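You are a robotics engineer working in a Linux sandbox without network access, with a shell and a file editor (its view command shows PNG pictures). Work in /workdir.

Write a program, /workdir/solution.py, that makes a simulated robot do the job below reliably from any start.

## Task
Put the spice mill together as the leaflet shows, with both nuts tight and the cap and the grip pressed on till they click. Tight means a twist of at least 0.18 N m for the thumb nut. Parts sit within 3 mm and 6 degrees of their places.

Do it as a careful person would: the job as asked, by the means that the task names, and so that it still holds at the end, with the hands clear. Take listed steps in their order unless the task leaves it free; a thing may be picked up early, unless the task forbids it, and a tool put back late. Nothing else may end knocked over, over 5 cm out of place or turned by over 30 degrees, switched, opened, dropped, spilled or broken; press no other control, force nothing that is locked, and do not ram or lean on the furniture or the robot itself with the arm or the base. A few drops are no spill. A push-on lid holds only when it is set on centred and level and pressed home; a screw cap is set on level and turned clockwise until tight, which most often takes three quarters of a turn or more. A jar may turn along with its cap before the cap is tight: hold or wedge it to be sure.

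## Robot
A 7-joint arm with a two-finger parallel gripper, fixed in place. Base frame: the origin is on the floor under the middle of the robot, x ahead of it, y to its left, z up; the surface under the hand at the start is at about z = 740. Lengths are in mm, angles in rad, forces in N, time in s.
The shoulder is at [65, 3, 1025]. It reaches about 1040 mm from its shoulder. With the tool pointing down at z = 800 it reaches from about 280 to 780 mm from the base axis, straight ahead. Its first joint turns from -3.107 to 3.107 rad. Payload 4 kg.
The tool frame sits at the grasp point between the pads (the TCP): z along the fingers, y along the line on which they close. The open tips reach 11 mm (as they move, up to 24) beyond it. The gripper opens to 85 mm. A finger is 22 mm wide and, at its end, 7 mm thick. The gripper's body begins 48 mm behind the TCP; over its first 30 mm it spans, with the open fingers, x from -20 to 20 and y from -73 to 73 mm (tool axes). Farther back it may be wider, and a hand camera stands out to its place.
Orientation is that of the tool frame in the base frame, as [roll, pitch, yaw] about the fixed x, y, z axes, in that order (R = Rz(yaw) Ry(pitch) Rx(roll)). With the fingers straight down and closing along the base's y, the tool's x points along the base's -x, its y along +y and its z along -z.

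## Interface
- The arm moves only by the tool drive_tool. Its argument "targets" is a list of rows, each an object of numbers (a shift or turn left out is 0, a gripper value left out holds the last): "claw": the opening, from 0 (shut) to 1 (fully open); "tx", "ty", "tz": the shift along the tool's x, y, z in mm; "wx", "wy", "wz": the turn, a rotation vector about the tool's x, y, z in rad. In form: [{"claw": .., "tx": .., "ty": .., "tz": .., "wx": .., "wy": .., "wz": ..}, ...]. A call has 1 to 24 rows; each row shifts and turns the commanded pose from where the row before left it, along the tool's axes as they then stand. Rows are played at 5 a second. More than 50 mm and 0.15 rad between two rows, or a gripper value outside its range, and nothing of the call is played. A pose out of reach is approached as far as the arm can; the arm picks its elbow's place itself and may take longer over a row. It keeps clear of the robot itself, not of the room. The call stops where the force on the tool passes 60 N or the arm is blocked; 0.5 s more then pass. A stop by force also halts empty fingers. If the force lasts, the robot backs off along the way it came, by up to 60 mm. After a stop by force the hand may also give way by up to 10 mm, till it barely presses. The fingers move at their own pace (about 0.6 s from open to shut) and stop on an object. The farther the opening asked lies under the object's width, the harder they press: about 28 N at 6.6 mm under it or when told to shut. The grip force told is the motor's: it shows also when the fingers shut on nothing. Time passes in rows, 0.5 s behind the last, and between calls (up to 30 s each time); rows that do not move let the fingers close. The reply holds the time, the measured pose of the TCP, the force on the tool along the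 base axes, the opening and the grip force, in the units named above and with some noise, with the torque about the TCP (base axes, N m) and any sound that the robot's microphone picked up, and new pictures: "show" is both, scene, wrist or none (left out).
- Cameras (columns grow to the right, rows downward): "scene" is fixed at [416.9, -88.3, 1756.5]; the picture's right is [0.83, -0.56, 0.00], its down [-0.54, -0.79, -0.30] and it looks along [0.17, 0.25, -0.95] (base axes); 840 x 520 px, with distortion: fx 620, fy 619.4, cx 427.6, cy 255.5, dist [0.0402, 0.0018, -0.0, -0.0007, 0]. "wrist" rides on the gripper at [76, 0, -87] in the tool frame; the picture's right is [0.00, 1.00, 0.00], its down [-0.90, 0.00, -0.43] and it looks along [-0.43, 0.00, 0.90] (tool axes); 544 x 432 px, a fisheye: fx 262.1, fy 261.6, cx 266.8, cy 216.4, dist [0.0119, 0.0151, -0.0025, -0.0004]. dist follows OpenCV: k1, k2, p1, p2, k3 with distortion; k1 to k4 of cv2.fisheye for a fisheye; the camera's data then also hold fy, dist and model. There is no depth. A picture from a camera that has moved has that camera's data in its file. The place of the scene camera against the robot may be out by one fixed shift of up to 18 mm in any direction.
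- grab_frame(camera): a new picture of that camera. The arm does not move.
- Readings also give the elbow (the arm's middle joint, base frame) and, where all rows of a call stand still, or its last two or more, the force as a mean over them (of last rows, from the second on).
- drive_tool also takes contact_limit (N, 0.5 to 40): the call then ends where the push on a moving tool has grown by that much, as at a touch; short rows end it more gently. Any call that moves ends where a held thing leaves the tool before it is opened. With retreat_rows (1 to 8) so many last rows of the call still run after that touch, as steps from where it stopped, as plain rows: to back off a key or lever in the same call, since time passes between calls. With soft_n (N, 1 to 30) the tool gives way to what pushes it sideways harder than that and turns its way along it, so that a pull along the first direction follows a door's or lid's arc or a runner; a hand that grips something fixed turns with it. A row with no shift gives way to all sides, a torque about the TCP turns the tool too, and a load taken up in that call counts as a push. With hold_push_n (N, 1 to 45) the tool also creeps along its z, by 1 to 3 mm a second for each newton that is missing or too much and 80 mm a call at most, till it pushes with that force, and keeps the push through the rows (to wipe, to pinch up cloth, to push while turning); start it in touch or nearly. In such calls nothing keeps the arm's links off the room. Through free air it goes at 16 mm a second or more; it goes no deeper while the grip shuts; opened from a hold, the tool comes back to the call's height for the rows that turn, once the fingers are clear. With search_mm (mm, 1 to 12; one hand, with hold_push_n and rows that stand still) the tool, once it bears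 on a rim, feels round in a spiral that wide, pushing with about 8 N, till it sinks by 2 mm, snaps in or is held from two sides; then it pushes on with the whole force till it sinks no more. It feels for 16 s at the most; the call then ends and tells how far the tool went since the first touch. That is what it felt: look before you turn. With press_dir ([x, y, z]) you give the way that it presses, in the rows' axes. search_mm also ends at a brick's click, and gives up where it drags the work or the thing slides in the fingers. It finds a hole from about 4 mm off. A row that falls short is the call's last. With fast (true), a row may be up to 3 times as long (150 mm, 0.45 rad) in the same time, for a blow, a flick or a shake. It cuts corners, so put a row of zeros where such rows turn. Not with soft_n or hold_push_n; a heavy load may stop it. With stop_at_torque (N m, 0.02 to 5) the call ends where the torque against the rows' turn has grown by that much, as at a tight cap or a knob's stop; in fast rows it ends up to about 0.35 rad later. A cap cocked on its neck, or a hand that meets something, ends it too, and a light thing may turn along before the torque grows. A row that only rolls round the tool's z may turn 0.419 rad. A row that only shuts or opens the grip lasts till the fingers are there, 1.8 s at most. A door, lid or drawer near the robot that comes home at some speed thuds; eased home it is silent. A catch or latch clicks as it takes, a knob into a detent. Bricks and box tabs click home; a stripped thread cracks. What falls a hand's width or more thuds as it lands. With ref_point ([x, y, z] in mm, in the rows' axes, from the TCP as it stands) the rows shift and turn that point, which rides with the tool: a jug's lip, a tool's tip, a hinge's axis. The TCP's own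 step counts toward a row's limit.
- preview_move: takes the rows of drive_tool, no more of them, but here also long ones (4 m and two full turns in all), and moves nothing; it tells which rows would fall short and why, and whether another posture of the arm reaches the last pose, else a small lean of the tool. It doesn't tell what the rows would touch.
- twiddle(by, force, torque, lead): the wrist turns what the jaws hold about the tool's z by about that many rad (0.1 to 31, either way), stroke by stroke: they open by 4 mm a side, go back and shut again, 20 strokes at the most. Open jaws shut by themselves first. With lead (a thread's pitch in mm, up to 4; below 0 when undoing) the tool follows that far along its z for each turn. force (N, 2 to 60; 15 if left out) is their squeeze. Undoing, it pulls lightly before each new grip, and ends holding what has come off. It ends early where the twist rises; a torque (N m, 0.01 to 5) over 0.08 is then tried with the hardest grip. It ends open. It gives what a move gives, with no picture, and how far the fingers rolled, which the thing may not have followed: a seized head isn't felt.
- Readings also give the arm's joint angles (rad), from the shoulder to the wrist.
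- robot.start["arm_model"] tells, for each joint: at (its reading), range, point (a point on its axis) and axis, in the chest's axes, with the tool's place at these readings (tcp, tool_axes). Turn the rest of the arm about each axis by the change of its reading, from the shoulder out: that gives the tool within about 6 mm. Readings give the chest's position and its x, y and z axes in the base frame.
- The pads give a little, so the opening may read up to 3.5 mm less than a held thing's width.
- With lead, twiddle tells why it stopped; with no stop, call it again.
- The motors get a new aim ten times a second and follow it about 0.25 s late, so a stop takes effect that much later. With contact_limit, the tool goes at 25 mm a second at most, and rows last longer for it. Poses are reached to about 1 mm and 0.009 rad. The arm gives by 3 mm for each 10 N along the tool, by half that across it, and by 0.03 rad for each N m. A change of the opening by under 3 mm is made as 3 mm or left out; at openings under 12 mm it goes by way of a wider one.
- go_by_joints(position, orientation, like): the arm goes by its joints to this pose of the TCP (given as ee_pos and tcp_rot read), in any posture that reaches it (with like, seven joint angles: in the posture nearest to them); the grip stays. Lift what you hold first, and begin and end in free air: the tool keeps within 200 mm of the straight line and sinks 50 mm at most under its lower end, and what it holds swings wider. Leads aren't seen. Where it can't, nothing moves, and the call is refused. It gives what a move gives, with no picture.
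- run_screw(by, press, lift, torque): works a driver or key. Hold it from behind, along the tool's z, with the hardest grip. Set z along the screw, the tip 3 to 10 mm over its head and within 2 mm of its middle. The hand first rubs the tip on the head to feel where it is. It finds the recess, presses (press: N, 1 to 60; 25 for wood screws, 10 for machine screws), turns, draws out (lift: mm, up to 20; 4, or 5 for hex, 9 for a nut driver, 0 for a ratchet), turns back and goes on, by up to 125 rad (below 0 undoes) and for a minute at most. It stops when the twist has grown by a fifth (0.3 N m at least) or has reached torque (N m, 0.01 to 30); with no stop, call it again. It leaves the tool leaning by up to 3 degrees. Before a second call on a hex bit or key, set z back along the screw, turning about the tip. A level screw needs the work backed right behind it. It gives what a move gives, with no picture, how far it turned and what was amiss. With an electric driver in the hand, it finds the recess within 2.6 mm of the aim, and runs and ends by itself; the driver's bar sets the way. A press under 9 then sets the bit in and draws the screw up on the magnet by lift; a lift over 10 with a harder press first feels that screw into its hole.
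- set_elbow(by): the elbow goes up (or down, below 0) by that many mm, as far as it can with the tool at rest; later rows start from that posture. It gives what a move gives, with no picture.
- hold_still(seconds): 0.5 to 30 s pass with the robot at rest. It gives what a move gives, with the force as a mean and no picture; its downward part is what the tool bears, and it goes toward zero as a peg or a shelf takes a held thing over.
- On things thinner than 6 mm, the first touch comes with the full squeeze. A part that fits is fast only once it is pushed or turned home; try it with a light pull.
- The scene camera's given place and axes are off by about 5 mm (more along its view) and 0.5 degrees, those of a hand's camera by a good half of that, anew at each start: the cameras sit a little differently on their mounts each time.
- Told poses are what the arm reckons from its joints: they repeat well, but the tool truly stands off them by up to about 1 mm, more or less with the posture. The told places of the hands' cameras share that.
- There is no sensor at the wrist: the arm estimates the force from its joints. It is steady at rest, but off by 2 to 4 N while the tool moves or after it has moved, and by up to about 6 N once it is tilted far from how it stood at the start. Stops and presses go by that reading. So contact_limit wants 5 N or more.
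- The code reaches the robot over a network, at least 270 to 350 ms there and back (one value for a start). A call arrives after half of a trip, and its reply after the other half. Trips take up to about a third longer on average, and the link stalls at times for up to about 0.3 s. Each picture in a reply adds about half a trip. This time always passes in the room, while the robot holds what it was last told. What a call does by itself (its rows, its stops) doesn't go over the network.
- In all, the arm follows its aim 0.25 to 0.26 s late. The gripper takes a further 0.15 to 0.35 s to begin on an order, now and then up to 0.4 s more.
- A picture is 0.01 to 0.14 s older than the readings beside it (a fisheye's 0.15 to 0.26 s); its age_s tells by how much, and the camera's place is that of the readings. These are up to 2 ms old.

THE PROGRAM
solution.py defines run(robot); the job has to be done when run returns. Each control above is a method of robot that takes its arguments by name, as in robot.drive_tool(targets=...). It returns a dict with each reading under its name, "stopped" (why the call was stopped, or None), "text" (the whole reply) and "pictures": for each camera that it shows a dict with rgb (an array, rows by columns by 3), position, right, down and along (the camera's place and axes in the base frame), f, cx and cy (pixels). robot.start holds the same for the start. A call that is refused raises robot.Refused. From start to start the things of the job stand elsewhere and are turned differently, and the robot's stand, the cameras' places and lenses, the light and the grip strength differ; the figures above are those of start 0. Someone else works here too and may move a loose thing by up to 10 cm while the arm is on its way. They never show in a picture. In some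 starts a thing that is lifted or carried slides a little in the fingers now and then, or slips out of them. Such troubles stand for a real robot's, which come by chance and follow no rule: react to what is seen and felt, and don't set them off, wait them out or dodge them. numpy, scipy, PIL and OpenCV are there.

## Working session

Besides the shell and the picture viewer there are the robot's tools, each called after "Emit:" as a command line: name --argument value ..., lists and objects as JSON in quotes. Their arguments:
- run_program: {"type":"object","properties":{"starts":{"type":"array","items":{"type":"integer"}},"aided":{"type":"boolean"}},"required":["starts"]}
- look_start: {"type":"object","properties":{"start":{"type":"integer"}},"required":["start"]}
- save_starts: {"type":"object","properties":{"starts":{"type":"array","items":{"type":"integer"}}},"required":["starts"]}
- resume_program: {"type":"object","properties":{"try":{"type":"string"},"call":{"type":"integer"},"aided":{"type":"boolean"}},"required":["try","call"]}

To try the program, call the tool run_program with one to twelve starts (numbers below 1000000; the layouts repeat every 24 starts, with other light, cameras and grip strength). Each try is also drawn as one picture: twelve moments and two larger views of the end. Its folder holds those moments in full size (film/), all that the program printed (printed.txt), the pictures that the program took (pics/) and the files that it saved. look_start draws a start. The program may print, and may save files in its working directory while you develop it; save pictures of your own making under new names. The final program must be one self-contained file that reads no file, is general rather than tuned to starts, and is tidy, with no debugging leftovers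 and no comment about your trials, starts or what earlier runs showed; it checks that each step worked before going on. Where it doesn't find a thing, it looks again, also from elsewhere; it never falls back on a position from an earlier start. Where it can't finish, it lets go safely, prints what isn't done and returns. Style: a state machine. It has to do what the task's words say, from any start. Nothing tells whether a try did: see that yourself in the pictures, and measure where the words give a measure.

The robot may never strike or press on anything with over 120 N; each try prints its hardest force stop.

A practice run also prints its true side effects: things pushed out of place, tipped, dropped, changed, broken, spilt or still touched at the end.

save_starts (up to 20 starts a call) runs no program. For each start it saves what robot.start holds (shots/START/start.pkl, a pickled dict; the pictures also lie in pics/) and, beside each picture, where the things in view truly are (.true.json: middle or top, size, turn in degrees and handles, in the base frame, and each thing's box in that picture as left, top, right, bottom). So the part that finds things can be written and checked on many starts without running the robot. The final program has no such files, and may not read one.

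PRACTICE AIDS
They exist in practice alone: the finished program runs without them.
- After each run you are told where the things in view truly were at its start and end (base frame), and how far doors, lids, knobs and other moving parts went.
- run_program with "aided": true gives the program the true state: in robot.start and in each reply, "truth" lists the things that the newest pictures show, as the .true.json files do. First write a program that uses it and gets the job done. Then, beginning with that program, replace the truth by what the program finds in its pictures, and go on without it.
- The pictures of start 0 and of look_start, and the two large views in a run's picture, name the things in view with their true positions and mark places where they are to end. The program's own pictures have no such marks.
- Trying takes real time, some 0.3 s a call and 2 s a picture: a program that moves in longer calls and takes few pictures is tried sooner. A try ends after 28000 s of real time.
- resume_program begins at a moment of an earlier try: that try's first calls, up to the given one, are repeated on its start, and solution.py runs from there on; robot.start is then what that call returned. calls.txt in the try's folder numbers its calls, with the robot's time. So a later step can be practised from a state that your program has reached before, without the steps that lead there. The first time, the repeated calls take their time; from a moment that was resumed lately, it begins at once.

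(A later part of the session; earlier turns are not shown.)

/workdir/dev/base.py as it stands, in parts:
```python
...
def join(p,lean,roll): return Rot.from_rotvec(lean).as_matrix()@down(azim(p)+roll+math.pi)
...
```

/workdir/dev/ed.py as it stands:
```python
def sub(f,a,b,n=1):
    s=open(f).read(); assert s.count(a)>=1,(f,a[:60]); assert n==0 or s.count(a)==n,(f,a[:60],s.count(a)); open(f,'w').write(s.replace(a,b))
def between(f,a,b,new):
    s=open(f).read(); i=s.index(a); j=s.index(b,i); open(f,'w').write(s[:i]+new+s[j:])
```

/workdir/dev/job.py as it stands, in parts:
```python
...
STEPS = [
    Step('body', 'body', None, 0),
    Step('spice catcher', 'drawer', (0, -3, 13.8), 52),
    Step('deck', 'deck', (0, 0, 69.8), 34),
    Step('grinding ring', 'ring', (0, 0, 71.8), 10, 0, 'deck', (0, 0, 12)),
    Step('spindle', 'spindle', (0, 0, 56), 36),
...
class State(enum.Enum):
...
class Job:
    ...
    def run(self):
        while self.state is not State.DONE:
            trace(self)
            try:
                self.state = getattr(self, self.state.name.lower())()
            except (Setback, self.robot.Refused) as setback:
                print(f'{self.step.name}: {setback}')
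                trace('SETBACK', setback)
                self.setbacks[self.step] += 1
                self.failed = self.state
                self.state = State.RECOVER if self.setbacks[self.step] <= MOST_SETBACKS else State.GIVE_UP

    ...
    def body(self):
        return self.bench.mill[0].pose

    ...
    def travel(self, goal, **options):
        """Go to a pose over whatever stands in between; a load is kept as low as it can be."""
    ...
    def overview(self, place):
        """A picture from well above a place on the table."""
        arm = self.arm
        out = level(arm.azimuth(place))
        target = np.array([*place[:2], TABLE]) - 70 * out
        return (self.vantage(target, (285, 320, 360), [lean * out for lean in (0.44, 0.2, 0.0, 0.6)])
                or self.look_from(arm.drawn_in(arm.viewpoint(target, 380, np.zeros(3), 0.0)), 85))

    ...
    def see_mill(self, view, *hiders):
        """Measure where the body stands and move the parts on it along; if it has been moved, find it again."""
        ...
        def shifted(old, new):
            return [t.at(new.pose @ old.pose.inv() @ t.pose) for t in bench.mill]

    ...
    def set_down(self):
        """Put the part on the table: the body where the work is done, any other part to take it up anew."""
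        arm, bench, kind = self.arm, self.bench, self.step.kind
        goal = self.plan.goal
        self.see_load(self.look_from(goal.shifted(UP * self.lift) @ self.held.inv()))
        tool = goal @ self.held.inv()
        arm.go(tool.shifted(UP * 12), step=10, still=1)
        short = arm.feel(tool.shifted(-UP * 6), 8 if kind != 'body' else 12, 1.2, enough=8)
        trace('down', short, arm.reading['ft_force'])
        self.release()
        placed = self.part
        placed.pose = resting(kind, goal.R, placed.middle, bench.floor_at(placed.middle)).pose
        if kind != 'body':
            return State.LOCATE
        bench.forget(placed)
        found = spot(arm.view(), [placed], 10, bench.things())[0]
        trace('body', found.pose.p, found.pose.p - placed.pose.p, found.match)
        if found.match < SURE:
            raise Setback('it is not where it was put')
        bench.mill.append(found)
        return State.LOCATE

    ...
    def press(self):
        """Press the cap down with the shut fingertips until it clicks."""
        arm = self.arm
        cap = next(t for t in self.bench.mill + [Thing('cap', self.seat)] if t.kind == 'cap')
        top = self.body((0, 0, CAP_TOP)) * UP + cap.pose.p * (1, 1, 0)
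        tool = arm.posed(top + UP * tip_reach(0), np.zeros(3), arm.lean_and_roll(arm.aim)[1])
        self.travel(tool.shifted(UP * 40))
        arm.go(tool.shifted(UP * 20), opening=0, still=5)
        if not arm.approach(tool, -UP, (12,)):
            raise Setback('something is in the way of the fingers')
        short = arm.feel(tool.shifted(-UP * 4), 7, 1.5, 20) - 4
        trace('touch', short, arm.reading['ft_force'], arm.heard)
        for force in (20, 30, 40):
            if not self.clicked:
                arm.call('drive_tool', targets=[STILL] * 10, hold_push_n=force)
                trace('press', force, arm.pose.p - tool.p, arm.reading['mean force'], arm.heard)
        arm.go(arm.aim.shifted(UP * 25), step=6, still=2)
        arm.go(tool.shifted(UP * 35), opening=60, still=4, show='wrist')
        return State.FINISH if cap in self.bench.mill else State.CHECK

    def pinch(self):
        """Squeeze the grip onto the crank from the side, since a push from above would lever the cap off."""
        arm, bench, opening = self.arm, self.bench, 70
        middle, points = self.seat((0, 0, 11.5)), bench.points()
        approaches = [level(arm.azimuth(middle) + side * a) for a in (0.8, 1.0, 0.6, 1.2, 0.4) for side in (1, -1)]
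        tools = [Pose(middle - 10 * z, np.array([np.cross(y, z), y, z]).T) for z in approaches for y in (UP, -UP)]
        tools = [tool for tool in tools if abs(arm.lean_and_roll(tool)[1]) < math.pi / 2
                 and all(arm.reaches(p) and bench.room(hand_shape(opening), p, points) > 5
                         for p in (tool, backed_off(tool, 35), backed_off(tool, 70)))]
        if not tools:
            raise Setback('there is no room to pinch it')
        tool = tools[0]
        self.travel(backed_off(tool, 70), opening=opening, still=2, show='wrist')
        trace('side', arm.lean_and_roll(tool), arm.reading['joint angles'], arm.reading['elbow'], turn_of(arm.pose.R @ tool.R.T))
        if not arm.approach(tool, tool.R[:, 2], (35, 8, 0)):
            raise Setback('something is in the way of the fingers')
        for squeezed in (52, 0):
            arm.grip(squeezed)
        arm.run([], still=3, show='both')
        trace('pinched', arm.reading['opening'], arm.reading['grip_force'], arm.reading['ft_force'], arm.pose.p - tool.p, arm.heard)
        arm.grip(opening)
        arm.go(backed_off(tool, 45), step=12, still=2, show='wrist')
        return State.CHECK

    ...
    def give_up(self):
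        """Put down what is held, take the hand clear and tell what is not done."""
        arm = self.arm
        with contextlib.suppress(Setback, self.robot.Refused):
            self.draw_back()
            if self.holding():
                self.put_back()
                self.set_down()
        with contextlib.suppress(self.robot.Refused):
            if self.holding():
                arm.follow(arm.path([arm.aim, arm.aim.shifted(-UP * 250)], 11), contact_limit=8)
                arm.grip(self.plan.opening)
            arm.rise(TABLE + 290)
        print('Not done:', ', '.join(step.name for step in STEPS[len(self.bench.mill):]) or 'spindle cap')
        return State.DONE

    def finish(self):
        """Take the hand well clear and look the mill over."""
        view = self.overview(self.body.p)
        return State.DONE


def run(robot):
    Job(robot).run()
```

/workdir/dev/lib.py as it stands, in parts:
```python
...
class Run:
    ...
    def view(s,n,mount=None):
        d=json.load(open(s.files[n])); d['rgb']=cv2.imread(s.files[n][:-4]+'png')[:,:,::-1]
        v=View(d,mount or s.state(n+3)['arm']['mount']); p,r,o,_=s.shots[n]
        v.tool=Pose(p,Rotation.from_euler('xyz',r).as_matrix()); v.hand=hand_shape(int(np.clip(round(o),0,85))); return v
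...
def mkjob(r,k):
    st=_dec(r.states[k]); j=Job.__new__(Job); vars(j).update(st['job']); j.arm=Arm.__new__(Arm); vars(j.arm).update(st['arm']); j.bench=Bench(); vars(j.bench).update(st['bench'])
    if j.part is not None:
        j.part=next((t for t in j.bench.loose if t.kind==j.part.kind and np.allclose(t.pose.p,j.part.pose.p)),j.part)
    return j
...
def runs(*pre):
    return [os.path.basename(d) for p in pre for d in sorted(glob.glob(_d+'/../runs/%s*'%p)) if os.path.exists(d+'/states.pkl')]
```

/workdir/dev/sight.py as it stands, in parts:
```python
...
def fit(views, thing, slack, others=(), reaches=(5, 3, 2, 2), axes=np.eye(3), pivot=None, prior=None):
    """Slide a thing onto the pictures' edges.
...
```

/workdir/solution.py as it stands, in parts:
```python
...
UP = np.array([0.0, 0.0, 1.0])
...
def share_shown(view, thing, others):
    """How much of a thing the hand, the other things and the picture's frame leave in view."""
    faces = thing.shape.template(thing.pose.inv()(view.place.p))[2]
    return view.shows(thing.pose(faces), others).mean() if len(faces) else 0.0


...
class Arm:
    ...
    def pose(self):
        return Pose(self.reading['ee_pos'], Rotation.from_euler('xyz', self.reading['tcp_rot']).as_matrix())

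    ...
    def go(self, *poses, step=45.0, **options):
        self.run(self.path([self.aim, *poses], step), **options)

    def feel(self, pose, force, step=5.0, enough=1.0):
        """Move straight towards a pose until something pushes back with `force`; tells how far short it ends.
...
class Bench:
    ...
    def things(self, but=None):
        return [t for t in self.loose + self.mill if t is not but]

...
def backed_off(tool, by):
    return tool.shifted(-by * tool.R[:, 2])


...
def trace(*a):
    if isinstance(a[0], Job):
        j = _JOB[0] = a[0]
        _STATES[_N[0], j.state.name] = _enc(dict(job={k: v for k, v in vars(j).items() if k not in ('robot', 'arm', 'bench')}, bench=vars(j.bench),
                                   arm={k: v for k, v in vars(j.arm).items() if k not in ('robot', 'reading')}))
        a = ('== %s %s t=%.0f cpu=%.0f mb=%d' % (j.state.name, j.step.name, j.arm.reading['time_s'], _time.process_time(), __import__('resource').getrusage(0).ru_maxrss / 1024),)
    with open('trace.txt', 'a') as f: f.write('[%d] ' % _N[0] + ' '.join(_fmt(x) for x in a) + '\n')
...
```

```bash
cd /workdir/dev; cat sight.py; cat mk.py devtail.py
```

```text
# ---------------------------------------------------------------- pictures

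BORDER = 100


def sample(image, uv):
    flat = uv.reshape(-1, 2).astype(np.float32)
    padded = np.resize(flat, (-(-len(flat) // 1024), 1024, 2))
    values = cv2.remap(image, padded, None, cv2.INTER_LINEAR, borderMode=cv2.BORDER_REPLICATE)
    return values.reshape(-1, *image.shape[2:])[:len(flat)].reshape(*uv.shape[:-1], *image.shape[2:])


def ramp(x, zero, one):
    return np.clip((x - zero) / (one - zero), 0, 1)


def paint_maps(rgb):
    """For each paint, how much each pixel looks like it; the grey table sets white."""
    pixels = rgb[::3, ::3].reshape(-1, 3)
    grey = pixels[(np.ptp(pixels, axis=1) < 0.42 * pixels.mean(1)) & (pixels.mean(1) > 90) & (pixels.max(1) < 250)]
    white = np.median(grey, 0) if len(grey) > 200 else np.full(3, 190.0)
    even = rgb * (white.mean() / white).astype(np.float32) + 8
    red, blue = np.log(even[..., 0] / even[..., 1]), np.log(even[..., 2] / even[..., 1])
    light = (even.max(2) - 8) / max(float(white.mean()), 150.0)
    plain = ramp(abs(red), 0.3, 0.15) * ramp(abs(blue), 0.25, 0.12)
    return {
        'black': ramp(abs(red), 0.35, 0.2) * ramp(abs(blue - 0.05), 0.35, 0.2) * ramp(light, 0.7, 0.45),
        'white': plain * ramp(light, 0.4, 0.7),
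        'steel': np.maximum(plain * ramp(light, 0.1, 0.3), 0.4),
        'blue': ramp(red, -0.05, -0.18) * ramp(blue, 0.1, 0.2),
        'teal': ramp(red, -0.12, -0.28) * ramp(abs(blue), 0.22, 0.12),
        'brass': ramp(blue, -0.3, -0.6) * ramp(red, 0.75, 0.5),
        'brown': ramp(red, 0.22, 0.38) * ramp(red, 1.3, 0.9) * ramp(blue, 0.1, -0.1) * ramp(blue, -0.95, -0.7),
        'red': ramp(red, 0.45, 0.8) * ramp(blue, -0.35, -0.2),
        'wood': np.maximum(ramp(red, 0.45, 0.3) * ramp(blue, -0.1, -0.2) * ramp(blue, -0.85, -0.6),
                           0.7 * ramp(light, 0.55, 0.4) * ramp(blue, -0.3, -0.5)) * ramp(red, -0.03, 0.05),
    }


def edge_maps(rgb):
    """For eight directions, how clear an edge facing that way runs within a pixel of each pixel."""
    gx, gy = (cv2.Sobel(rgb, cv2.CV_32F, *d, scale=1 / 8) for d in ((1, 0), (0, 1)))
    xx, yy, xy = (gx * gx).sum(2), (gy * gy).sum(2), (gx * gy).sum(2)
    facing = 0.5 * np.arctan2(2 * xy, xx - yy)
    slope = np.sqrt(xx + yy)
    rows, columns = np.indices(slope.shape, np.float32)
    beside = [cv2.remap(slope, columns + k * np.cos(facing), rows + k * np.sin(facing), cv2.INTER_LINEAR)
              for k in (-1, 1)]
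    clear = ramp(slope / (rgb.mean(2) + 40), 0.025, 0.11) * (slope >= np.maximum(*beside))
    maps = [(clear * np.cos(facing - k * math.pi / 8) ** 12).astype(np.float32) for k in range(8)]
    return np.stack([0.75 * cv2.dilate(m, np.ones((3, 3))) + 0.25 * m for m in maps])


class View:
    """A picture with its camera. `mount` corrects the camera's told place; `hand` is what the hand hides."""

    def __init__(self, picture, mount=None):
        self.told = Pose(picture['position'],
                         square_up(np.array([picture['right'], picture['down'], picture['along']], float).T))
        self.place = self.told @ (mount or Pose())
        self.focal = np.array([picture['f'], picture.get('fy', picture['f'])])
        self.centre = np.array([picture['cx'], picture['cy']])
        self.dist = np.array(picture['dist'], float)
        self.fisheye = picture['model'] == 'fisheye'
        self.rgb = cv2.GaussianBlur(picture['rgb'].astype(np.float32), (0, 0), 0.6)
        self.tool, self.hand = None, None
        self.levels = {}

    def pixels(self, P):
        x, y, z = np.moveaxis(self.place.inv()(P), -1, 0)
        if self.fisheye:
            r = np.hypot(x, y) + 1e-9
            t = np.arctan2(r, z)
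            k, t2 = self.dist, np.minimum(t * t, 2.0)
            gain = t * (1 + t2 * (k[0] + t2 * (k[1] + t2 * (k[2] + t2 * k[3])))) / r
            a, b = x * gain, y * gain
        else:
            k1, k2, p1, p2, k3 = self.dist
            x, y = x / z, y / z
            r2 = x * x + y * y
            gain = 1 + r2 * (k1 + r2 * (k2 + r2 * k3))
            a = x * gain + 2 * p1 * x * y + p2 * (r2 + 2 * x * x)
            b = y * gain + p1 * (r2 + 2 * y * y) + 2 * p2 * x * y
        return np.stack([a, b], -1) * self.focal + self.centre

    def shows(self, P, others=()):
        """Which points are in the picture and not behind the hand or the other things."""
        uv = self.pixels(P)
        seen = np.all((uv > 5) & (uv < np.array(self.rgb.shape[1::-1]) - 5), axis=1)
        if self.fisheye:
            seen &= np.linalg.norm(uv - self.centre, axis=1) < 265
        hiders = [(t.shape, t.pose, 0.0) for t in others] + ([(self.hand, self.tool, -1.2)] if self.hand else [])
        for bulk, pose, margin in hiders:
            back = pose.inv()
            seen[seen] = ~bulk.hides(back(P[seen]), back(self.place.p), margin)
        return seen

    def across(self, P, T):
        """Pixels of edge points, and the edges' normals in the picture."""
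        uv = self.pixels(P)
        along = unit(self.pixels(P + 0.1 * T) - uv)
        return uv, np.stack([-along[:, 1], along[:, 0]], 1)

    def find_edges(self, uv, normal, reach):
        """The offset along each normal to the best edge within reach, and how clear that edge is."""
        step = 0.5
        s = np.arange(-reach - 1, reach + 1.01, step)
        tangent = np.stack([normal[:, 1], -normal[:, 0]], 1)
        line = uv[:, None] + s[:, None] * normal[:, None]
        colour = sum(sample(self.rgb, line + k * tangent[:, None]) for k in (-1, 0, 1)) / 3
        slope = np.linalg.norm(colour[:, 2:] - colour[:, :-2], axis=2)
        s = s[1:-1]
        clear = slope / (colour[:, 1:-1].mean(2) + 40)
        peak = (slope[:, 1:-1] >= slope[:, :-2]) & (slope[:, 1:-1] > slope[:, 2:])
        merit = peak * np.minimum(clear[:, 1:-1], 0.25) * np.exp(-0.5 * (s[1:-1] / (0.7 * reach)) ** 2)
        rows, best = np.arange(len(uv)), merit.argmax(1) + 1
        a, b, c = (slope[rows, best + k] for k in (-1, 0, 1))
        offset = s[best] + step * np.clip(0.5 * (a - c) / (a - 2 * b + c - 1e-9), -0.5, 0.5)
        return offset, ramp(clear[rows, best], 0.025, 0.125) * (merit.max(1) > 0)

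    def paints(self):
        return paint_maps(self.rgb)

    def maps(self, shrink):
        """The eight edge maps and then the paint maps, of the picture made smaller by `shrink`."""
        if shrink not in self.levels:
            def small(image):
                return cv2.resize(image, None, fx=1 / shrink, fy=1 / shrink, interpolation=cv2.INTER_AREA)
            maps = np.concatenate([edge_maps(small(self.rgb)), [small(m) for m in self.paints.values()]])
            self.levels[shrink] = np.pad(maps.astype(np.float32), ((0, 0), (BORDER, BORDER), (BORDER, BORDER)))
        return self.levels[shrink]

    def scale(self, p):
        """Pixels to the millimetre at a point."""
        return self.focal[0] / np.linalg.norm(p - self.place.p)


# ---------------------------------------------------------------- fitting shapes to pictures

def seen_edges(view, thing, others):
    P, T = thing.shape.edges(thing.pose.inv()(view.place.p))
    seen = view.shows(thing.pose(P), others)
    return P[seen], T[seen]


def share_shown(view, thing, others):
    """How much of a thing the hand, the other things and the picture's frame leave in view."""
    faces = thing.shape.template(thing.pose.inv()(view.place.p))[2]
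    return view.shows(thing.pose(faces), others).mean() if len(faces) else 0.0


def misfit(view, pose, P, T, reach):
    """For edge points: their places, pixels moved per millimetre, offsets to the picture's edges, weights."""
    W = pose(P)
    uv, normal = view.across(W, T @ pose.R.T)
    offset, clear = view.find_edges(uv, normal, reach)
    gain = np.stack([np.einsum('ij,ij->i', view.pixels(W + 0.01 * e) - uv, normal) / 0.01 for e in np.eye(3)], 1)
    return W, gain, offset, 0.6 * clear / (1 + (offset / (0.3 * reach)) ** 2) ** 2


def paint_match(view, thing, others):
    """How well a picture shows a thing's paints where its faces should be, from 0 to 1."""
    F, paints = thing.shape.faces(thing.pose.inv()(view.place.p))
    seen = view.shows(thing.pose(F), others)
    if not seen.any():
        return 0.0
    uv, paints = view.pixels(thing.pose(F[seen])), paints[seen]
    likeness = [sample(view.paints[p], uv[paints == p]) for p in set(paints)]
    worst = min([a.mean() for a in likeness if len(a) >= 4], default=1.0)
    return float(ramp(np.concatenate(likeness).mean(), 0.1, 0.65) * ramp(worst, -0.2, 0.25))


def rate(view, thing, others=()):
    """How well a picture bears out a thing's pose, from 0 to 1, mainly by its edges."""
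    P, T = seen_edges(view, thing, others)
    if len(P) < 20:
        return 0.0
    uv, normal = view.across(thing.pose(P), T @ thing.pose.R.T)
    offset, clear = view.find_edges(uv, normal, 2)
    edges = np.mean(np.sqrt(clear) * np.exp(-0.5 * (offset / 0.7) ** 2))
    return float(edges * (0.7 + 0.3 * paint_match(view, thing, others)))


def fit(views, thing, slack, others=(), reaches=(5, 3, 2, 2), axes=np.eye(3), pivot=None, prior=None):
    """Slide a thing onto the pictures' edges.

    `slack` tells how far it may stray from `prior`: three shifts and three turns about `pivot`, along `axes`.
    """
    prior = prior or thing.pose
    anchor = thing.shape.middle if pivot is None else prior.inv()(pivot)
    basis = np.kron(np.eye(2), axes)
    stiffness = basis @ np.diag(1 / np.square(slack)) @ basis.T
    pose, edges = thing.pose, None
    for k, reach in enumerate(reaches):
        if k % 2 == 0:
            edges = [seen_edges(view, thing.at(pose), others) for view in views]
        for _ in range(2):
            H = stiffness.copy()
            g = -stiffness @ np.r_[pose(anchor) - prior(anchor), turn_of(pose.R @ prior.R.T)]
            for view, (P, T) in zip(views, edges):
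                if len(P):
                    W, gain, offset, weight = misfit(view, pose, P, T, reach)
                    J = np.c_[gain, np.cross(W - pose(anchor), gain)]
                    H += J.T @ (J * weight[:, None])
                    g += J.T @ (weight * offset)
            x = np.linalg.solve(H, g)
            pose = pose.turned(x[3:], pose(anchor)).shifted(x[:3])
    found = thing.at(pose)
    found.match = float(np.mean([rate(view, found, others) for view in views]))
    return found


def fit_mount(views, thing, others):
    """Fit the wrist camera's true place on its mount together with a thing that the views show from all sides."""
    stiffness = 1 / np.square([3, 3, 5, 0.008, 0.008, 0.008, 20, 20, 0.01, 0.0001, 0.0001, 0.5])
    mount, pose, guesses = Pose(), thing.pose, []
    for view in views:
        view.place = view.told
        seeds = [slide(view, thing.at(pose.shifted(view.told.R[:, 2] * d)), 9)[1] for d in (-9, -4.5, 0, 4.5, 9)]
        fits = [fit([view], seed, (3, 3, 3, 0.005, 0.005, 0.03), others) for seed in seeds]
        guesses.append(max(fits, key=lambda t: t.match))
    for number, reach in enumerate((4, 4, 3, 3, 2, 2)):
        H = np.diag(stiffness)
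        g = -stiffness * np.r_[mount.p, turn_of(mount.R), pose.p - thing.pose.p, turn_of(pose.R @ thing.pose.R.T)]
        for view, guess in zip(views, guesses):
            P, T = seen_edges(view, thing.at(pose), others)
            W, gain, offset, weight = misfit(view, pose, P, T, reach)
            if number == 0:
                offset, weight = np.sum(gain * (guess.pose(P) - W), axis=1), np.full(len(P), guess.match ** 4)
            own = gain @ view.place.R
            J = np.c_[-own, -np.cross(view.place.inv()(W), own), gain, np.cross(W - pose.p, gain)]
            H += J.T @ (J * weight[:, None]) / 4
            g += J.T @ (weight * offset) / 4
        x = np.linalg.solve(H, g)
        mount, pose = mount @ Pose(x[:3], turn(x[3:6])), pose.turned(x[9:]).shifted(x[6:9])
        for view in views:
            view.place = view.told @ mount
    return mount, Thing(thing.kind, pose, np.mean([rate(view, thing.at(pose), others) for view in views]))


def fit_outline(view, tray):
    """Slide a tray to where its paint ends along its rim, whose many close edges would mislead a fit by edges."""
    paint, size = view.paints[tray.shape.skin_paints[0]], tray.shape.hi
    sides = [(level(k * math.pi / 2), along) for k in range(4) for along in spread(-0.9, 0.9, 0.03)]
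    outward = np.array([out for out, _ in sides])
    rim = size * np.array([out + along * np.cross(UP, out) + UP for out, along in sides])

    def moved(x):
        return upright(tray.pose.p + (x[0], x[1], 0), tray.pose.yaw + x[2] / size[1])

    def mismatch(x):
        inner, outer = (moved(x)(rim + by * outward) for by in (-2, 2))
        contrast = sample(paint, view.pixels(inner)) - sample(paint, view.pixels(outer))
        return -np.mean(contrast * view.shows(outer))

    best = minimize(mismatch, np.zeros(3), method='Nelder-Mead',
                    options={'initial_simplex': 4 * np.eye(4, 3), 'xatol': 0.1, 'fatol': 1e-3})
    return Thing(tray.kind, moved(best.x), -best.fun)


def faces_right_way(views, body):
    """Whether the body's front is where its pose says: the label there is yellower than the wood beside it."""
    def yellowness(view, P):
        red, green, blue = sample(view.rgb, view.pixels(P)).T
        return np.median((green - blue) / (red - blue + 12))

    def evidence(pose):
        label, wood = (pose([(side * x, -29.5, z) for side in (-1, 1) for x in xs for z in (56, 58, 60, 62)])
                       for xs in (range(1, 31, 2), range(42, 72, 2)))
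        total = 0.0
        for view in views:
            facing = unit(label.mean(0) - view.place.p) @ pose.R[:, 1]
            seen = [P[view.shows(P)] for P in (label, wood)]
            if facing > 0.1 and all(map(len, seen)):
                total += facing * (yellowness(view, seen[0]) - yellowness(view, seen[1]) - 0.14)
        return total

    return evidence(body.pose) > evidence(body.pose.turned(UP * math.pi))


def shrink_for(view, thing):
    return next((s for s in (1, 1.5, 2, 3, 4) if thing.shape.radius * view.scale(thing.middle) / s < 30), 6)


def slide(view, thing, span):
    """Shift a thing by up to `span` over the table to where it suits the picture best: (score, thing)."""
    shrink = shrink_for(view, thing)
    P, T, F, paints = thing.shape.template(thing.pose.inv()(view.place.p))
    uv, normal = view.across(thing.pose(P), T @ thing.pose.R.T)
    layers = np.r_[np.round(np.arctan2(normal[:, 1], normal[:, 0]) * 8 / math.pi).astype(int) % 8,
                   [8 + list(view.paints).index(p) for p in paints]].astype(int)
    weights = np.r_[np.full(len(P), 0.6 / len(P)), np.full(len(F), 0.4 / max(len(F), 1))]
    uv = np.round((np.vstack([uv, view.pixels(thing.pose(F))]) + 0.5) / shrink - 0.5).astype(int)
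    gain = (view.pixels(thing.middle + np.eye(3)[:2]) - view.pixels(thing.middle)).T / shrink
    n = min(int(span * np.abs(gain).max()) + 1, BORDER // 2 - 1)
    windows = np.lib.stride_tricks.sliding_window_view(view.maps(shrink), (2 * n + 1, 2 * n + 1), axis=(1, 2))
    columns, rows = (np.clip(uv[:, k] + BORDER - n, 0, windows.shape[2 - k] - 1) for k in (0, 1))
    score = np.tensordot(weights.astype(np.float32), windows[layers, rows, columns], 1)
    row, column = np.unravel_index(score.argmax(), score.shape)
    shift = np.r_[np.linalg.solve(gain, [column - n, row - n]), 0]
    return float(score.max()), thing.at(thing.pose.shifted(shift))


def headings(view, thing, around=math.pi):
    """The thing turned about the vertical in steps that its template can tell apart."""
    flat = abs(thing.pose.R[2, 2]) > 0.99
    repeats = REPEATS.get(thing.kind, 0) if flat else 1
    if repeats == 0:
        return [thing]
    step = 3.0 * shrink_for(view, thing) / (thing.shape.radius * view.scale(thing.middle))
    limit = min(around, math.pi / repeats)
    return [thing.at(thing.pose.turned(UP * a, thing.middle)) for a in spread(-limit, limit, min(step, 0.25))]


def climb(best, beside, refit, merit=lambda thing: thing.match, margin=0.0):
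    """Fit anew from poses beside the best fit for as long as that betters it, since close edges trap a fit."""
    for _ in range(4):
        trial = max(map(refit, beside(best)), key=merit)
        gain = merit(trial) - merit(best)
        if gain > margin:
            best = trial
        if gain < margin + 0.02:
            break
    return best


RESTING = (20, 20, 0.3, 0.001, 0.001, 0.5)


def spot(view, seeds, span, others=(), keep=3):
    """The best fits, best first, of things that rest within `span` of the seeds."""
    scored = sorted((slide(view, seed, span) for seed in seeds), key=lambda s: -s[0])
    chosen = []
    for _, thing in scored:
        if len(chosen) < keep and not any(np.linalg.norm(thing.middle - t.middle) < 0.4 * thing.shape.radius
                                          and np.linalg.norm(turn_of(thing.pose.R @ t.pose.R.T)) < 0.2 for t in chosen):
            chosen.append(thing)
    fits = [fit([view], t, RESTING, others, (2 * shrink_for(view, t) + 1, 3, 2, 2)) for t in chosen]
    best = max(fits, key=lambda t: t.match, default=None)
    if best and 0.25 < best.match < 0.75:
        nudge = 1.8 * shrink_for(view, best) / view.scale(best.middle)
        spins = [k * nudge / best.shape.radius for k in (-4, -2.5, -1, 1, 2.5, 4)] * (best.kind in REPEATS)

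        def beside(thing):
            return ([thing.pose.shifted(nudge * level(thing.pose.yaw + k * math.pi / 2)) for k in range(4)]
                    + [thing.pose.turned(UP * a, thing.middle) for a in spins])

        fits.append(climb(best, beside, lambda pose: fit([view], best.at(pose), RESTING, others, (4, 2, 2))))
    return sorted(fits, key=lambda t: -t.match)


def likeliest(views, fits, others):
    """Of fits that rest in different ways, the one that accounts for the most edges; upright is favoured."""
    def evidence(thing):
        length = sum(len(seen_edges(view, thing, others)[0]) for view in views)
        return (thing.match - 0.25) * length ** 0.75 * (1.25 if thing.pose.tilt < 0.1 else 1.0)

    return max(fits, key=evidence, default=None)


def fit_askew(views, sightings, others):
    """The best fit of a thing that may lie raised or tilted on something, from guesses that each view gave."""
    def refit(thing, pose):
        return fit(views, thing.at(pose), (5, 5, 5, 0.15, 0.15, 0.15), others, (6, 4, 3, 2))

    seeds = []
    for view, guesses in zip(views, sightings):
        for guess, up in itertools.product(guesses, (0, 3, 6, 9, 13, 18)):
            ray = view.place.p - guess.middle
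            seeds.append(guess.at(guess.pose.shifted(ray * up / ray[2])))
    seeds.sort(key=lambda t: -sum(slide(view, t, 2.5)[0] for view in views))
    fits = [refit(seed, seed.pose) for seed in seeds[:14]]
    for _ in range(2 * bool(fits)):
        best = likeliest(views, fits, others)
        tilt = min(7 / best.shape.radius, 0.4)
        fits += [refit(best, best.pose.turned(level(k * math.pi / 3) * tilt, best.middle)) for k in range(6)]
    return likeliest(views, fits, others)


def square_heading(view, centre):
    """How a small level square, seen from straight above, is turned; up to a quarter turn."""
    x, y = np.meshgrid(*[np.arange(-7, 7.1, 0.25)] * 2)
    patch = sample(view.rgb.mean(2), view.pixels(centre + np.stack([x, y, 0 * x], -1)))
    gy, gx = np.gradient(patch)
    weight = np.hypot(gx, gy) * ramp(np.hypot(x, y), 6.0, 4.8)
    return np.angle(np.sum(weight * np.exp(4j * np.arctan2(gy, gx)))) / 4
import sys,pickle,base64,glob,re
src=''.join(open(f).read() for f in ('geo0.py','parts.py','sight.py','arm.py','bench.py','job.py'))
if sys.argv[1:2]==['final']:
    src=''.join(l for l in src.splitlines(True) if not l.lstrip().startswith('trace('))
else:
    res=''
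    if len(sys.argv)>2 and sys.argv[1]!='exp':
        S=pickle.load(open(glob.glob('../runs/%s*/states.pkl'%sys.argv[1])[0],'rb'))[0]
        keys=[k for k in S if k[0]==int(sys.argv[2]) and (len(sys.argv)<4 or k[1]==sys.argv[3])]; print(keys)
        res=base64.b64encode(pickle.dumps((keys[0][0],S[keys[0]]))).decode()
    src+='\nRESUME=%r\n'%res+open('devtail.py').read()
if sys.argv[1:2]==['exp']: src+=open(sys.argv[2]).read()
open('../solution.py','w').write(src)


import pickle, base64, time as _time, copyreg
np.set_printoptions(precision=2, suppress=True, linewidth=200)
_LOG = []; _N = [0]; _JOB = [None]
def _fmt(a):
    if isinstance(a, (float, np.floating)): return '%.2f' % a
    if isinstance(a, (list, tuple)): return '(' + ', '.join(_fmt(x) for x in a) + ')'
    if isinstance(a, str): return ' | '.join(l for l in a.split('\n') if not l.startswith(('chest', 'elbow', 'joints allow', 'tcp_rot', 'time_s', 'joint an')))
    return str(a)
def _enc(o):
    if isinstance(o, Thing): return ('T', o.kind, o.pose.p, o.pose.R, o.match)
    if isinstance(o, Pose): return ('P', o.p, o.R)
    if isinstance(o, State): return ('S', o.name)
    if isinstance(o, Step): return ('St', STEPS.index(o))
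    if isinstance(o, (Plan, Grasp, Hold)): return ('N', type(o).__name__, [_enc(x) for x in o])
    if isinstance(o, list): return ('L', [_enc(x) for x in o if not isinstance(x, View)])
    if isinstance(o, collections.Counter): return ('C', [(_enc(k), v) for k, v in o.items()])
    if isinstance(o, dict): return ('D', {k: _enc(v) for k, v in o.items()})
    return ('V', o)
def _dec(e):
    t = e[0]
    if t == 'T': return Thing(e[1], Pose(e[2], e[3]), e[4])
    if t == 'P': return Pose(e[1], e[2])
    if t == 'S': return State[e[1]]
    if t == 'St': return STEPS[e[1]]
    if t == 'N': return globals()[e[1]](*[_dec(x) for x in e[2]])
    if t == 'L': return [_dec(x) for x in e[1]]
    if t == 'C': return collections.Counter({_dec(k): v for k, v in e[1]})
    if t == 'D': return {k: _dec(v) for k, v in e[1].items()}
    return e[1]
_STATES = {}
def trace(*a):
    if isinstance(a[0], Job):
        j = _JOB[0] = a[0]
        _STATES[_N[0], j.state.name] = _enc(dict(job={k: v for k, v in vars(j).items() if k not in ('robot', 'arm', 'bench')}, bench=vars(j.bench),
                                   arm={k: v for k, v in vars(j.arm).items() if k not in ('robot', 'reading')}))
        a = ('== %s %s t=%.0f cpu=%.0f mb=%d' % (j.state.name, j.step.name, j.arm.reading['time_s'], _time.process_time(), __import__('resource').getrusage(0).ru_maxrss / 1024),)
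    with open('trace.txt', 'a') as f: f.write('[%d] ' % _N[0] + ' '.join(_fmt(x) for x in a) + '\n')
class _Spy:
    def __init__(s, r): s.r = r; s.start = r.start; s.Refused = r.Refused; s.shots = {}; s.truth = {}
    def __getattr__(s, name):
        def f(**k):
            if AIDED and name == 'drive_tool' and 0: k.setdefault('show', 'wrist')
            _N[0] += 1
            if _N[0] > MAX_CALLS: raise RuntimeError('too many calls')
            r = getattr(s.r, name)(**k)
            if 'wrist' in r.get('pictures', {}): s.shots[_N[0]] = (r['ee_pos'], r['tcp_rot'], r['opening'], r['pictures']['wrist']['position'])
            if 'truth' in r and r.get('pictures'): s.truth[_N[0]] = r['truth']
            if r.get('stopped') and 'as much as was asked' not in r['stopped']: trace('stopped:', name, r['stopped'])
            if 'heard' in r['text']: trace('heard:', repr(r.get('heard')))
            with open('calls.log', 'a') as g: g.write('[%d] %s %s %s -> %s\n' % (_N[0], name, {a: b for a, b in k.items() if a != 'targets'}, len(k.get('targets', ())), r['text'].replace('\n', ' | ')))
            return r
        return f
AIDED = False
MAX_CALLS = 460
def run(robot):
    spy = _Spy(robot)
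    try:
        if RESUME:
            n, e = pickle.loads(base64.b64decode(RESUME)); st = _dec(e); _N[0] = n
            spy.start = dict(robot.start); spy.start['arm_model'] = {'point': [[60, 0, 0], [60, 0, 0]]}
            job = Job(spy); vars(job).update(st['job']); vars(job.bench).update(st['bench']); vars(job.arm).update(st['arm'])
        else:
            job = Job(spy)
        job.run()
    finally:
        pickle.dump((_STATES, spy.shots, spy.truth), open('states.pkl', 'wb'))
```

View /workdir/runs/022_start44/film.png

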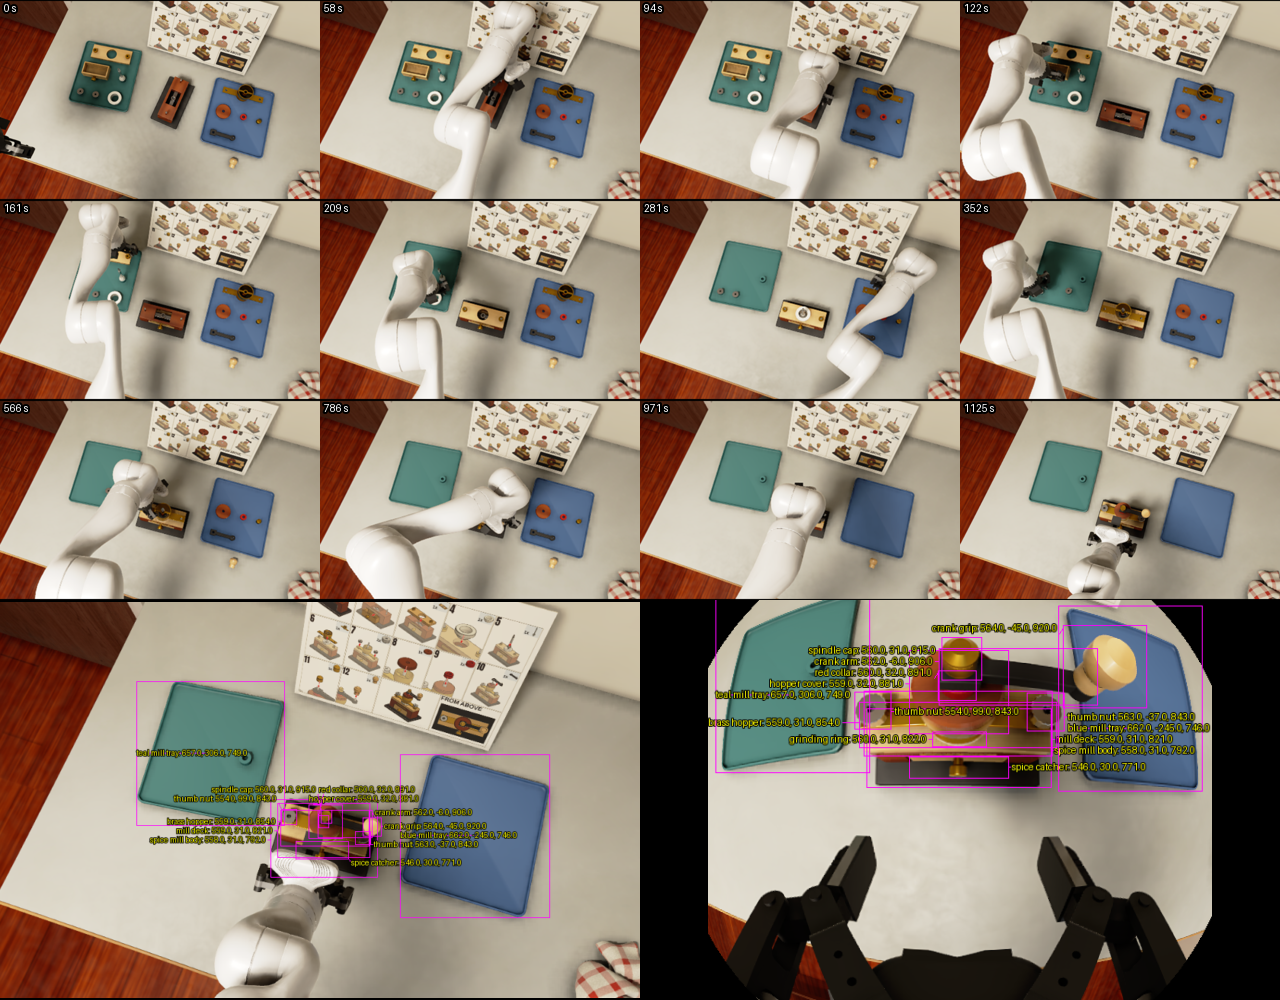

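```bash
cd /workdir/dev; cat ../runs/022_start44/printed.txt | head -60 | cut -c1-220; ls ../start0/pics; cat lib.py
```

```text
first thumb nut: the fingers did not close on it
second thumb nut: it is not clearly where it was
000_scene.json
000_scene.png
000_wrist.json
000_wrist.png
import pickle, json, glob, time, os
_d=os.path.dirname(os.path.abspath(__file__))
for _f in ('geo0.py','parts.py','sight.py','arm.py','bench.py','job.py'):
    if os.path.exists(_d+'/'+_f): exec(compile(open(_d+'/'+_f).read(),_f,'exec'))
np.set_printoptions(precision=2,suppress=True,linewidth=170)
NAMES={'spice mill body':'body','spice catcher':'drawer','mill deck':'deck','grinding ring':'ring','grinding spindle':'spindle','brass hopper':'hopper','hopper cover':'cover','red collar':'collar','crank arm':'arm','thumb nut':'nut','spindle cap':'cap','crank grip':'grip','blue mill tray':'blue tray','teal mill tray':'teal tray'}
def loadpics(run,cam='wrist'):
    out={}
    for f in sorted(glob.glob(_d+'/../runs/%s*/pics/*_%s.png'%(run,cam))):
        d=json.load(open(f[:-3]+'json')); d['rgb']=cv2.imread(f)[:,:,::-1]; out[int(f.split('/')[-1].split('_')[0])]=d
    return out
from mont import montage
CAM=Pose(LENS,square_up(np.array([[0,1,0],[-0.902,0,-0.4315],[-0.4315,0,0.902]]).T))
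def wview(pic,mount=None,opening=85):
    v=View(pic,mount); v.tool=v.told@CAM.inv(); v.hand=hand_shape(opening); return v
def truth(i):
    return [t for t in json.load(open(_d+'/../shots/%d/pics/000_scene.true.json'%(i%24)))['things'] if t['name'] in NAMES]
def overlay(v,things,scale=3,crop=True,others=(),pad=12):
    im=cv2.resize(v.rgb[:,:,::-1].clip(0,255).astype(np.uint8),None,fx=scale,fy=scale,interpolation=cv2.INTER_CUBIC); U=[]
    for t in things:
        P,T=seen_edges(v,t,[o for o in list(things)+list(others) if o is not t]); uv=v.pixels(t.pose(P)); U.append(uv)
        for u in uv: cv2.circle(im,tuple(np.round((u+0.5)*scale-0.5).astype(int)),1,(0,255,0),-1)
    U=np.vstack(U) if U else []
    if crop and len(U):
        lo=(np.maximum(U.min(0)-pad,0)*scale).astype(int); hi=((U.max(0)+pad)*scale).astype(int); im=im[lo[1]:hi[1],lo[0]:hi[0]]
    return im[::-1,::-1].copy()
exec(open(_d+'/devtail.py').read().split('_STATES = {}')[0].replace('np.set_printoptions','(lambda **k:0)'))
class Run:
    def __init__(s,name):
        s.dir=glob.glob(_d+'/../runs/%s'%name)[0]; s.states,s.shots,s.truth=pickle.load(open(s.dir+'/states.pkl','rb'))
        s.files={}
        for f in sorted(glob.glob(s.dir+'/pics/*_wrist.json')):
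            if f.endswith('true.json'): continue
            d=json.load(open(f))
            for n,sh in s.shots.items():
                if np.allclose(sh[3],d['position'],atol=0.06) and n not in s.files: s.files[n]=f; break
    def state(s,n):
        k=[k for k in s.states if k[0]<=n][-1]; return _dec(s.states[k])
    def view(s,n,mount=None):
        d=json.load(open(s.files[n])); d['rgb']=cv2.imread(s.files[n][:-4]+'png')[:,:,::-1]
        v=View(d,mount or s.state(n+3)['arm']['mount']); p,r,o,_=s.shots[n]
        v.tool=Pose(p,Rotation.from_euler('xyz',r).as_matrix()); v.hand=hand_shape(int(np.clip(round(o),0,85))); return v
    def true(s,n):
        return [t for t in s.truth[n] if t['name'] in NAMES]
def trace(*a): pass
def mkjob(r,k):
    st=_dec(r.states[k]); j=Job.__new__(Job); vars(j).update(st['job']); j.arm=Arm.__new__(Arm); vars(j.arm).update(st['arm']); j.bench=Bench(); vars(j.bench).update(st['bench'])
    if j.part is not None:
        j.part=next((t for t in j.bench.loose if t.kind==j.part.kind and np.allclose(t.pose.p,j.part.pose.p)),j.part)
    return j
@functools.lru_cache(None)
def layout(i):
    T={}
    for d in glob.glob(_d+'/../shots/*'):
        if int(d.split('/')[-1])%24==i%24:
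            for f in glob.glob(d+'/pics/*.true.json'):
                ts=[t for t in json.load(open(f))['things'] if t['name'] in NAMES]
                for k in set(t['name'] for t in ts):
                    got=[t for t in ts if t['name']==k]
                    if len(got)>len(T.get(NAMES[k],[])): T[NAMES[k]]=got
    return T
def runs(*pre):
    return [os.path.basename(d) for p in pre for d in sorted(glob.glob(_d+'/../runs/%s*'%p)) if os.path.exists(d+'/states.pkl')]
```

```bash
cd /workdir/dev; cat > t28.py <<'E'
from lib import *
for name in runs('022','019_start38','019_start41'):
    r=Run(name); k=[k for k in r.states if k[1]=='FINISH']
    if not k: continue
    j=mkjob(r,k[-1]); n=max(r.files); v=r.view(n)
    j.see_mill(v)
    out=[]
    for t in j.bench.mill:
        others=[o for o in j.bench.mill if o is not t]
        if t.kind in('drawer','nut','cover','arm','cap','grip','deck','hopper'):
            f=fit([v],t,(1.5,1.5,0.5,0.02,0.02,0.03),others)
            out.append('%s %.2f/%.1f'%(t.kind,f.match,np.linalg.norm(f.middle-t.middle)))
    print(name[-7:],' '.join(out))
E
python t28.py; cat ed.py
```

```text
start34 drawer 0.80/0.6 deck 0.72/0.3 hopper 0.57/0.4 nut 0.63/0.1 nut 0.63/0.9 cover 0.57/0.6 arm 0.63/0.8 cap 0.41/1.5 grip 0.81/0.9
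start35 drawer 0.80/0.7 deck 0.77/0.4 hopper 0.63/0.8 nut 0.73/0.3 nut 0.76/0.2 cover 0.63/0.4 arm 0.78/0.7 cap 0.84/1.2 grip 0.79/0.9
start36 drawer 0.74/1.3 deck 0.64/0.3 hopper 0.56/0.6 nut 0.66/0.8 nut 0.70/0.8 cover 0.60/0.6 arm 0.81/0.5 cap 0.74/1.5 grip 0.81/0.8
start39 drawer 0.84/0.5 deck 0.79/1.1 hopper 0.66/1.0 nut 0.69/0.5 nut 0.75/0.3 cover 0.64/1.6 arm 0.79/0.4 cap 0.76/1.2 grip 0.81/0.7
start40 drawer 0.83/0.3 deck 0.80/0.5 hopper 0.64/0.4 nut 0.83/0.5 nut 0.72/0.6 cover 0.65/0.6 arm 0.81/0.5 cap 0.84/0.4 grip 0.79/0.9
start42 drawer 0.85/0.9 deck 0.70/0.7 hopper 0.62/0.7 nut 0.75/0.6 nut 0.63/0.4 cover 0.67/0.3 arm 0.76/0.5 cap 0.75/1.4 grip 0.69/0.8
start43 drawer 0.79/1.2 deck 0.74/1.3 hopper 0.59/1.5 nut 0.74/0.9 nut 0.75/1.0 cover 0.65/0.5 arm 0.82/0.3 cap 0.76/1.1 grip 0.81/1.3
start44 drawer 0.83/1.1 deck 0.65/0.5 hopper 0.61/0.3 nut 0.76/0.3 nut 0.62/0.3 cover 0.56/1.2 arm 0.78/0.3 cap 0.45/0.1 grip 0.80/0.6
start38 drawer 0.80/0.7 deck 0.58/0.1 hopper 0.55/0.1 nut 0.70/0.2 nut 0.55/0.2 cover 0.49/0.8 arm 0.67/1.1 cap 0.30/0.4 grip 0.78/1.1
start41 drawer 0.81/0.3 deck 0.61/0.3 hopper 0.62/1.3 nut 0.71/0.5 nut 0.75/0.4 cover 0.59/0.3 arm 0.79/0.7 cap 0.71/0.9 grip 0.76/0.9
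def sub(f,a,b,n=1):
    s=open(f).read(); assert s.count(a)>=1,(f,a[:60]); assert n==0 or s.count(a)==n,(f,a[:60],s.count(a)); open(f,'w').write(s.replace(a,b))
def between(f,a,b,new):
    s=open(f).read(); i=s.index(a); j=s.index(b,i); open(f,'w').write(s[:i]+new+s[j:])
```

```bash
cd /workdir/dev; cat > e6.py <<'E'
from ed import *
f='job.py'
between(f,'    def finish(self):','\n\ndef run(robot):','''    def finish(self):
        """Take the hand well clear and look the whole mill over."""
        bench, amiss = self.bench, []
        view = self.overview(self.body.p)
        self.see_mill(view)
        for step, part in zip(STEPS, bench.mill):
            others = bench.things(but=part)
            found = fit([view], part, (1.5, 1.5, 0.5, 0.02, 0.02, 0.03), others)
            trace('last', step.kind, share_shown(view, part, others), found.match)
            if share_shown(view, part, others) > 0.5 and found.match < 0.25:
                amiss.append(step.name)
        print('Not seen in place at the end: ' + ', '.join(amiss) if amiss else 'The mill is put together.')
        return State.DONE
''')
sub(f,"""        print('Not done:', ', '.join(step.name for step in STEPS[len(self.bench.mill):]) or 'spindle cap')
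""","""        left = [step.name for step in STEPS[len(self.bench.mill):]]
        print('Not done:', ', '.join(left) or ('spindle cap' if self.failed is State.PRESS else 'the last look'))
""")
sub(f,"""        short = arm.feel(tool.shifted(-UP * 6), 8 if kind != 'body' else 12, 1.2, enough=8)
        trace('down', short, arm.reading['ft_force'])
""","""        arm.feel(tool.shifted(-UP * 6), 8 if kind != 'body' else 12, 1.2, enough=8)
        trace('down', arm.pose.p[2] - tool.p[2], arm.reading['ft_force'])
""")
sub(f,"""        short = arm.feel(tool.shifted(-UP * 4), 7, 1.5, 20) - 4
        trace('touch', short, arm.reading['ft_force'], arm.heard)
""","""        arm.feel(tool.shifted(-UP * 4), 7, 1.5, 20)
        trace('touch', arm.pose.p[2] - tool.p[2], arm.reading['ft_force'], arm.heard)
""")
sub(f,"self.travel(backed_off(tool, 70), opening=opening, still=2, show='wrist')","self.travel(backed_off(tool, 70), opening=opening, still=2)")
sub(f,"arm.run([], still=3, show='both')","arm.run([], still=3)")
sub(f,"arm.go(backed_off(tool, 45), step=12, still=2, show='wrist')","arm.go(backed_off(tool, 45), step=12, still=2)")
sub(f,"except (Setback, self.robot.Refused) as setback:","except (Setback, self.robot.Refused, ValueError) as setback:")
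sub(f,"with contextlib.suppress(Setback, self.robot.Refused):","with contextlib.suppress(Setback, self.robot.Refused, ValueError):")
sub(f,"trace('SETBACK', setback)","trace('SETBACK', setback, __import__('traceback').format_exc() if isinstance(setback, ValueError) else '')")
E
python e6.py; python mk.py final; awk 'length>120{print FILENAME": "NR": "length": "$0}' ../solution.py; grep -c trace ../solution.py; wc ../solution.py
```

```text
../solution.py: 322: 125:                    *both_ends(lambda x: rod(2.9, 69.7, 103.3, 'steel', x)), *both_ends(lambda x: rod(5, 0, 1.5, 'black', x)),
../solution.py: 919: 123:             self.send('drive_tool', targets=rows[first:first + 24], **options, **({'show': show} if show and last else {}))
../solution.py: 1384: 125:         poses = [arm.viewpoint(target, distance, np.cross(toward, UP), roll) for distance in distances for toward in towards]
../solution.py: 1473: 122:                     bench.trays[rough.kind] = bench.search(view, rough.kind, rests(rough.kind), rough.middle, 80) or rough
../solution.py: 1616: 142:         guesses = [[part] + headings(view, part, 0.5) + bench.sightings(view, part.kind, rests(part.kind), part.middle, 45) for view in views]
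../solution.py: 1691: 122:             seeds = [slid(expected.pose, sunk, tipped) for sunk in (0, 3, 6, 9, 13) for tipped in np.arange(-7, 8) * 0.08]
../solution.py: 1721: 121:             found = max([found] + [refit(shifted(top, t)) for t in spot(view, seeds, 30, hiders)], key=lambda t: t.match)
../solution.py: 1809: 124:         arm.call('drive_tool', targets=[STILL] * 3, hold_push_n=7, search_mm=4, press_dir=(arm.aim.R.T @ self.way).tolist())
../solution.py: 1911: 121:         fits = [fit([view], seated.at(self.seat.shifted(-self.way * out)), (0.8, 0.8, 0.8, 0.03, 0.03, 0.03), bench.mill)
0
 1986 11836 96305 ../solution.py
```

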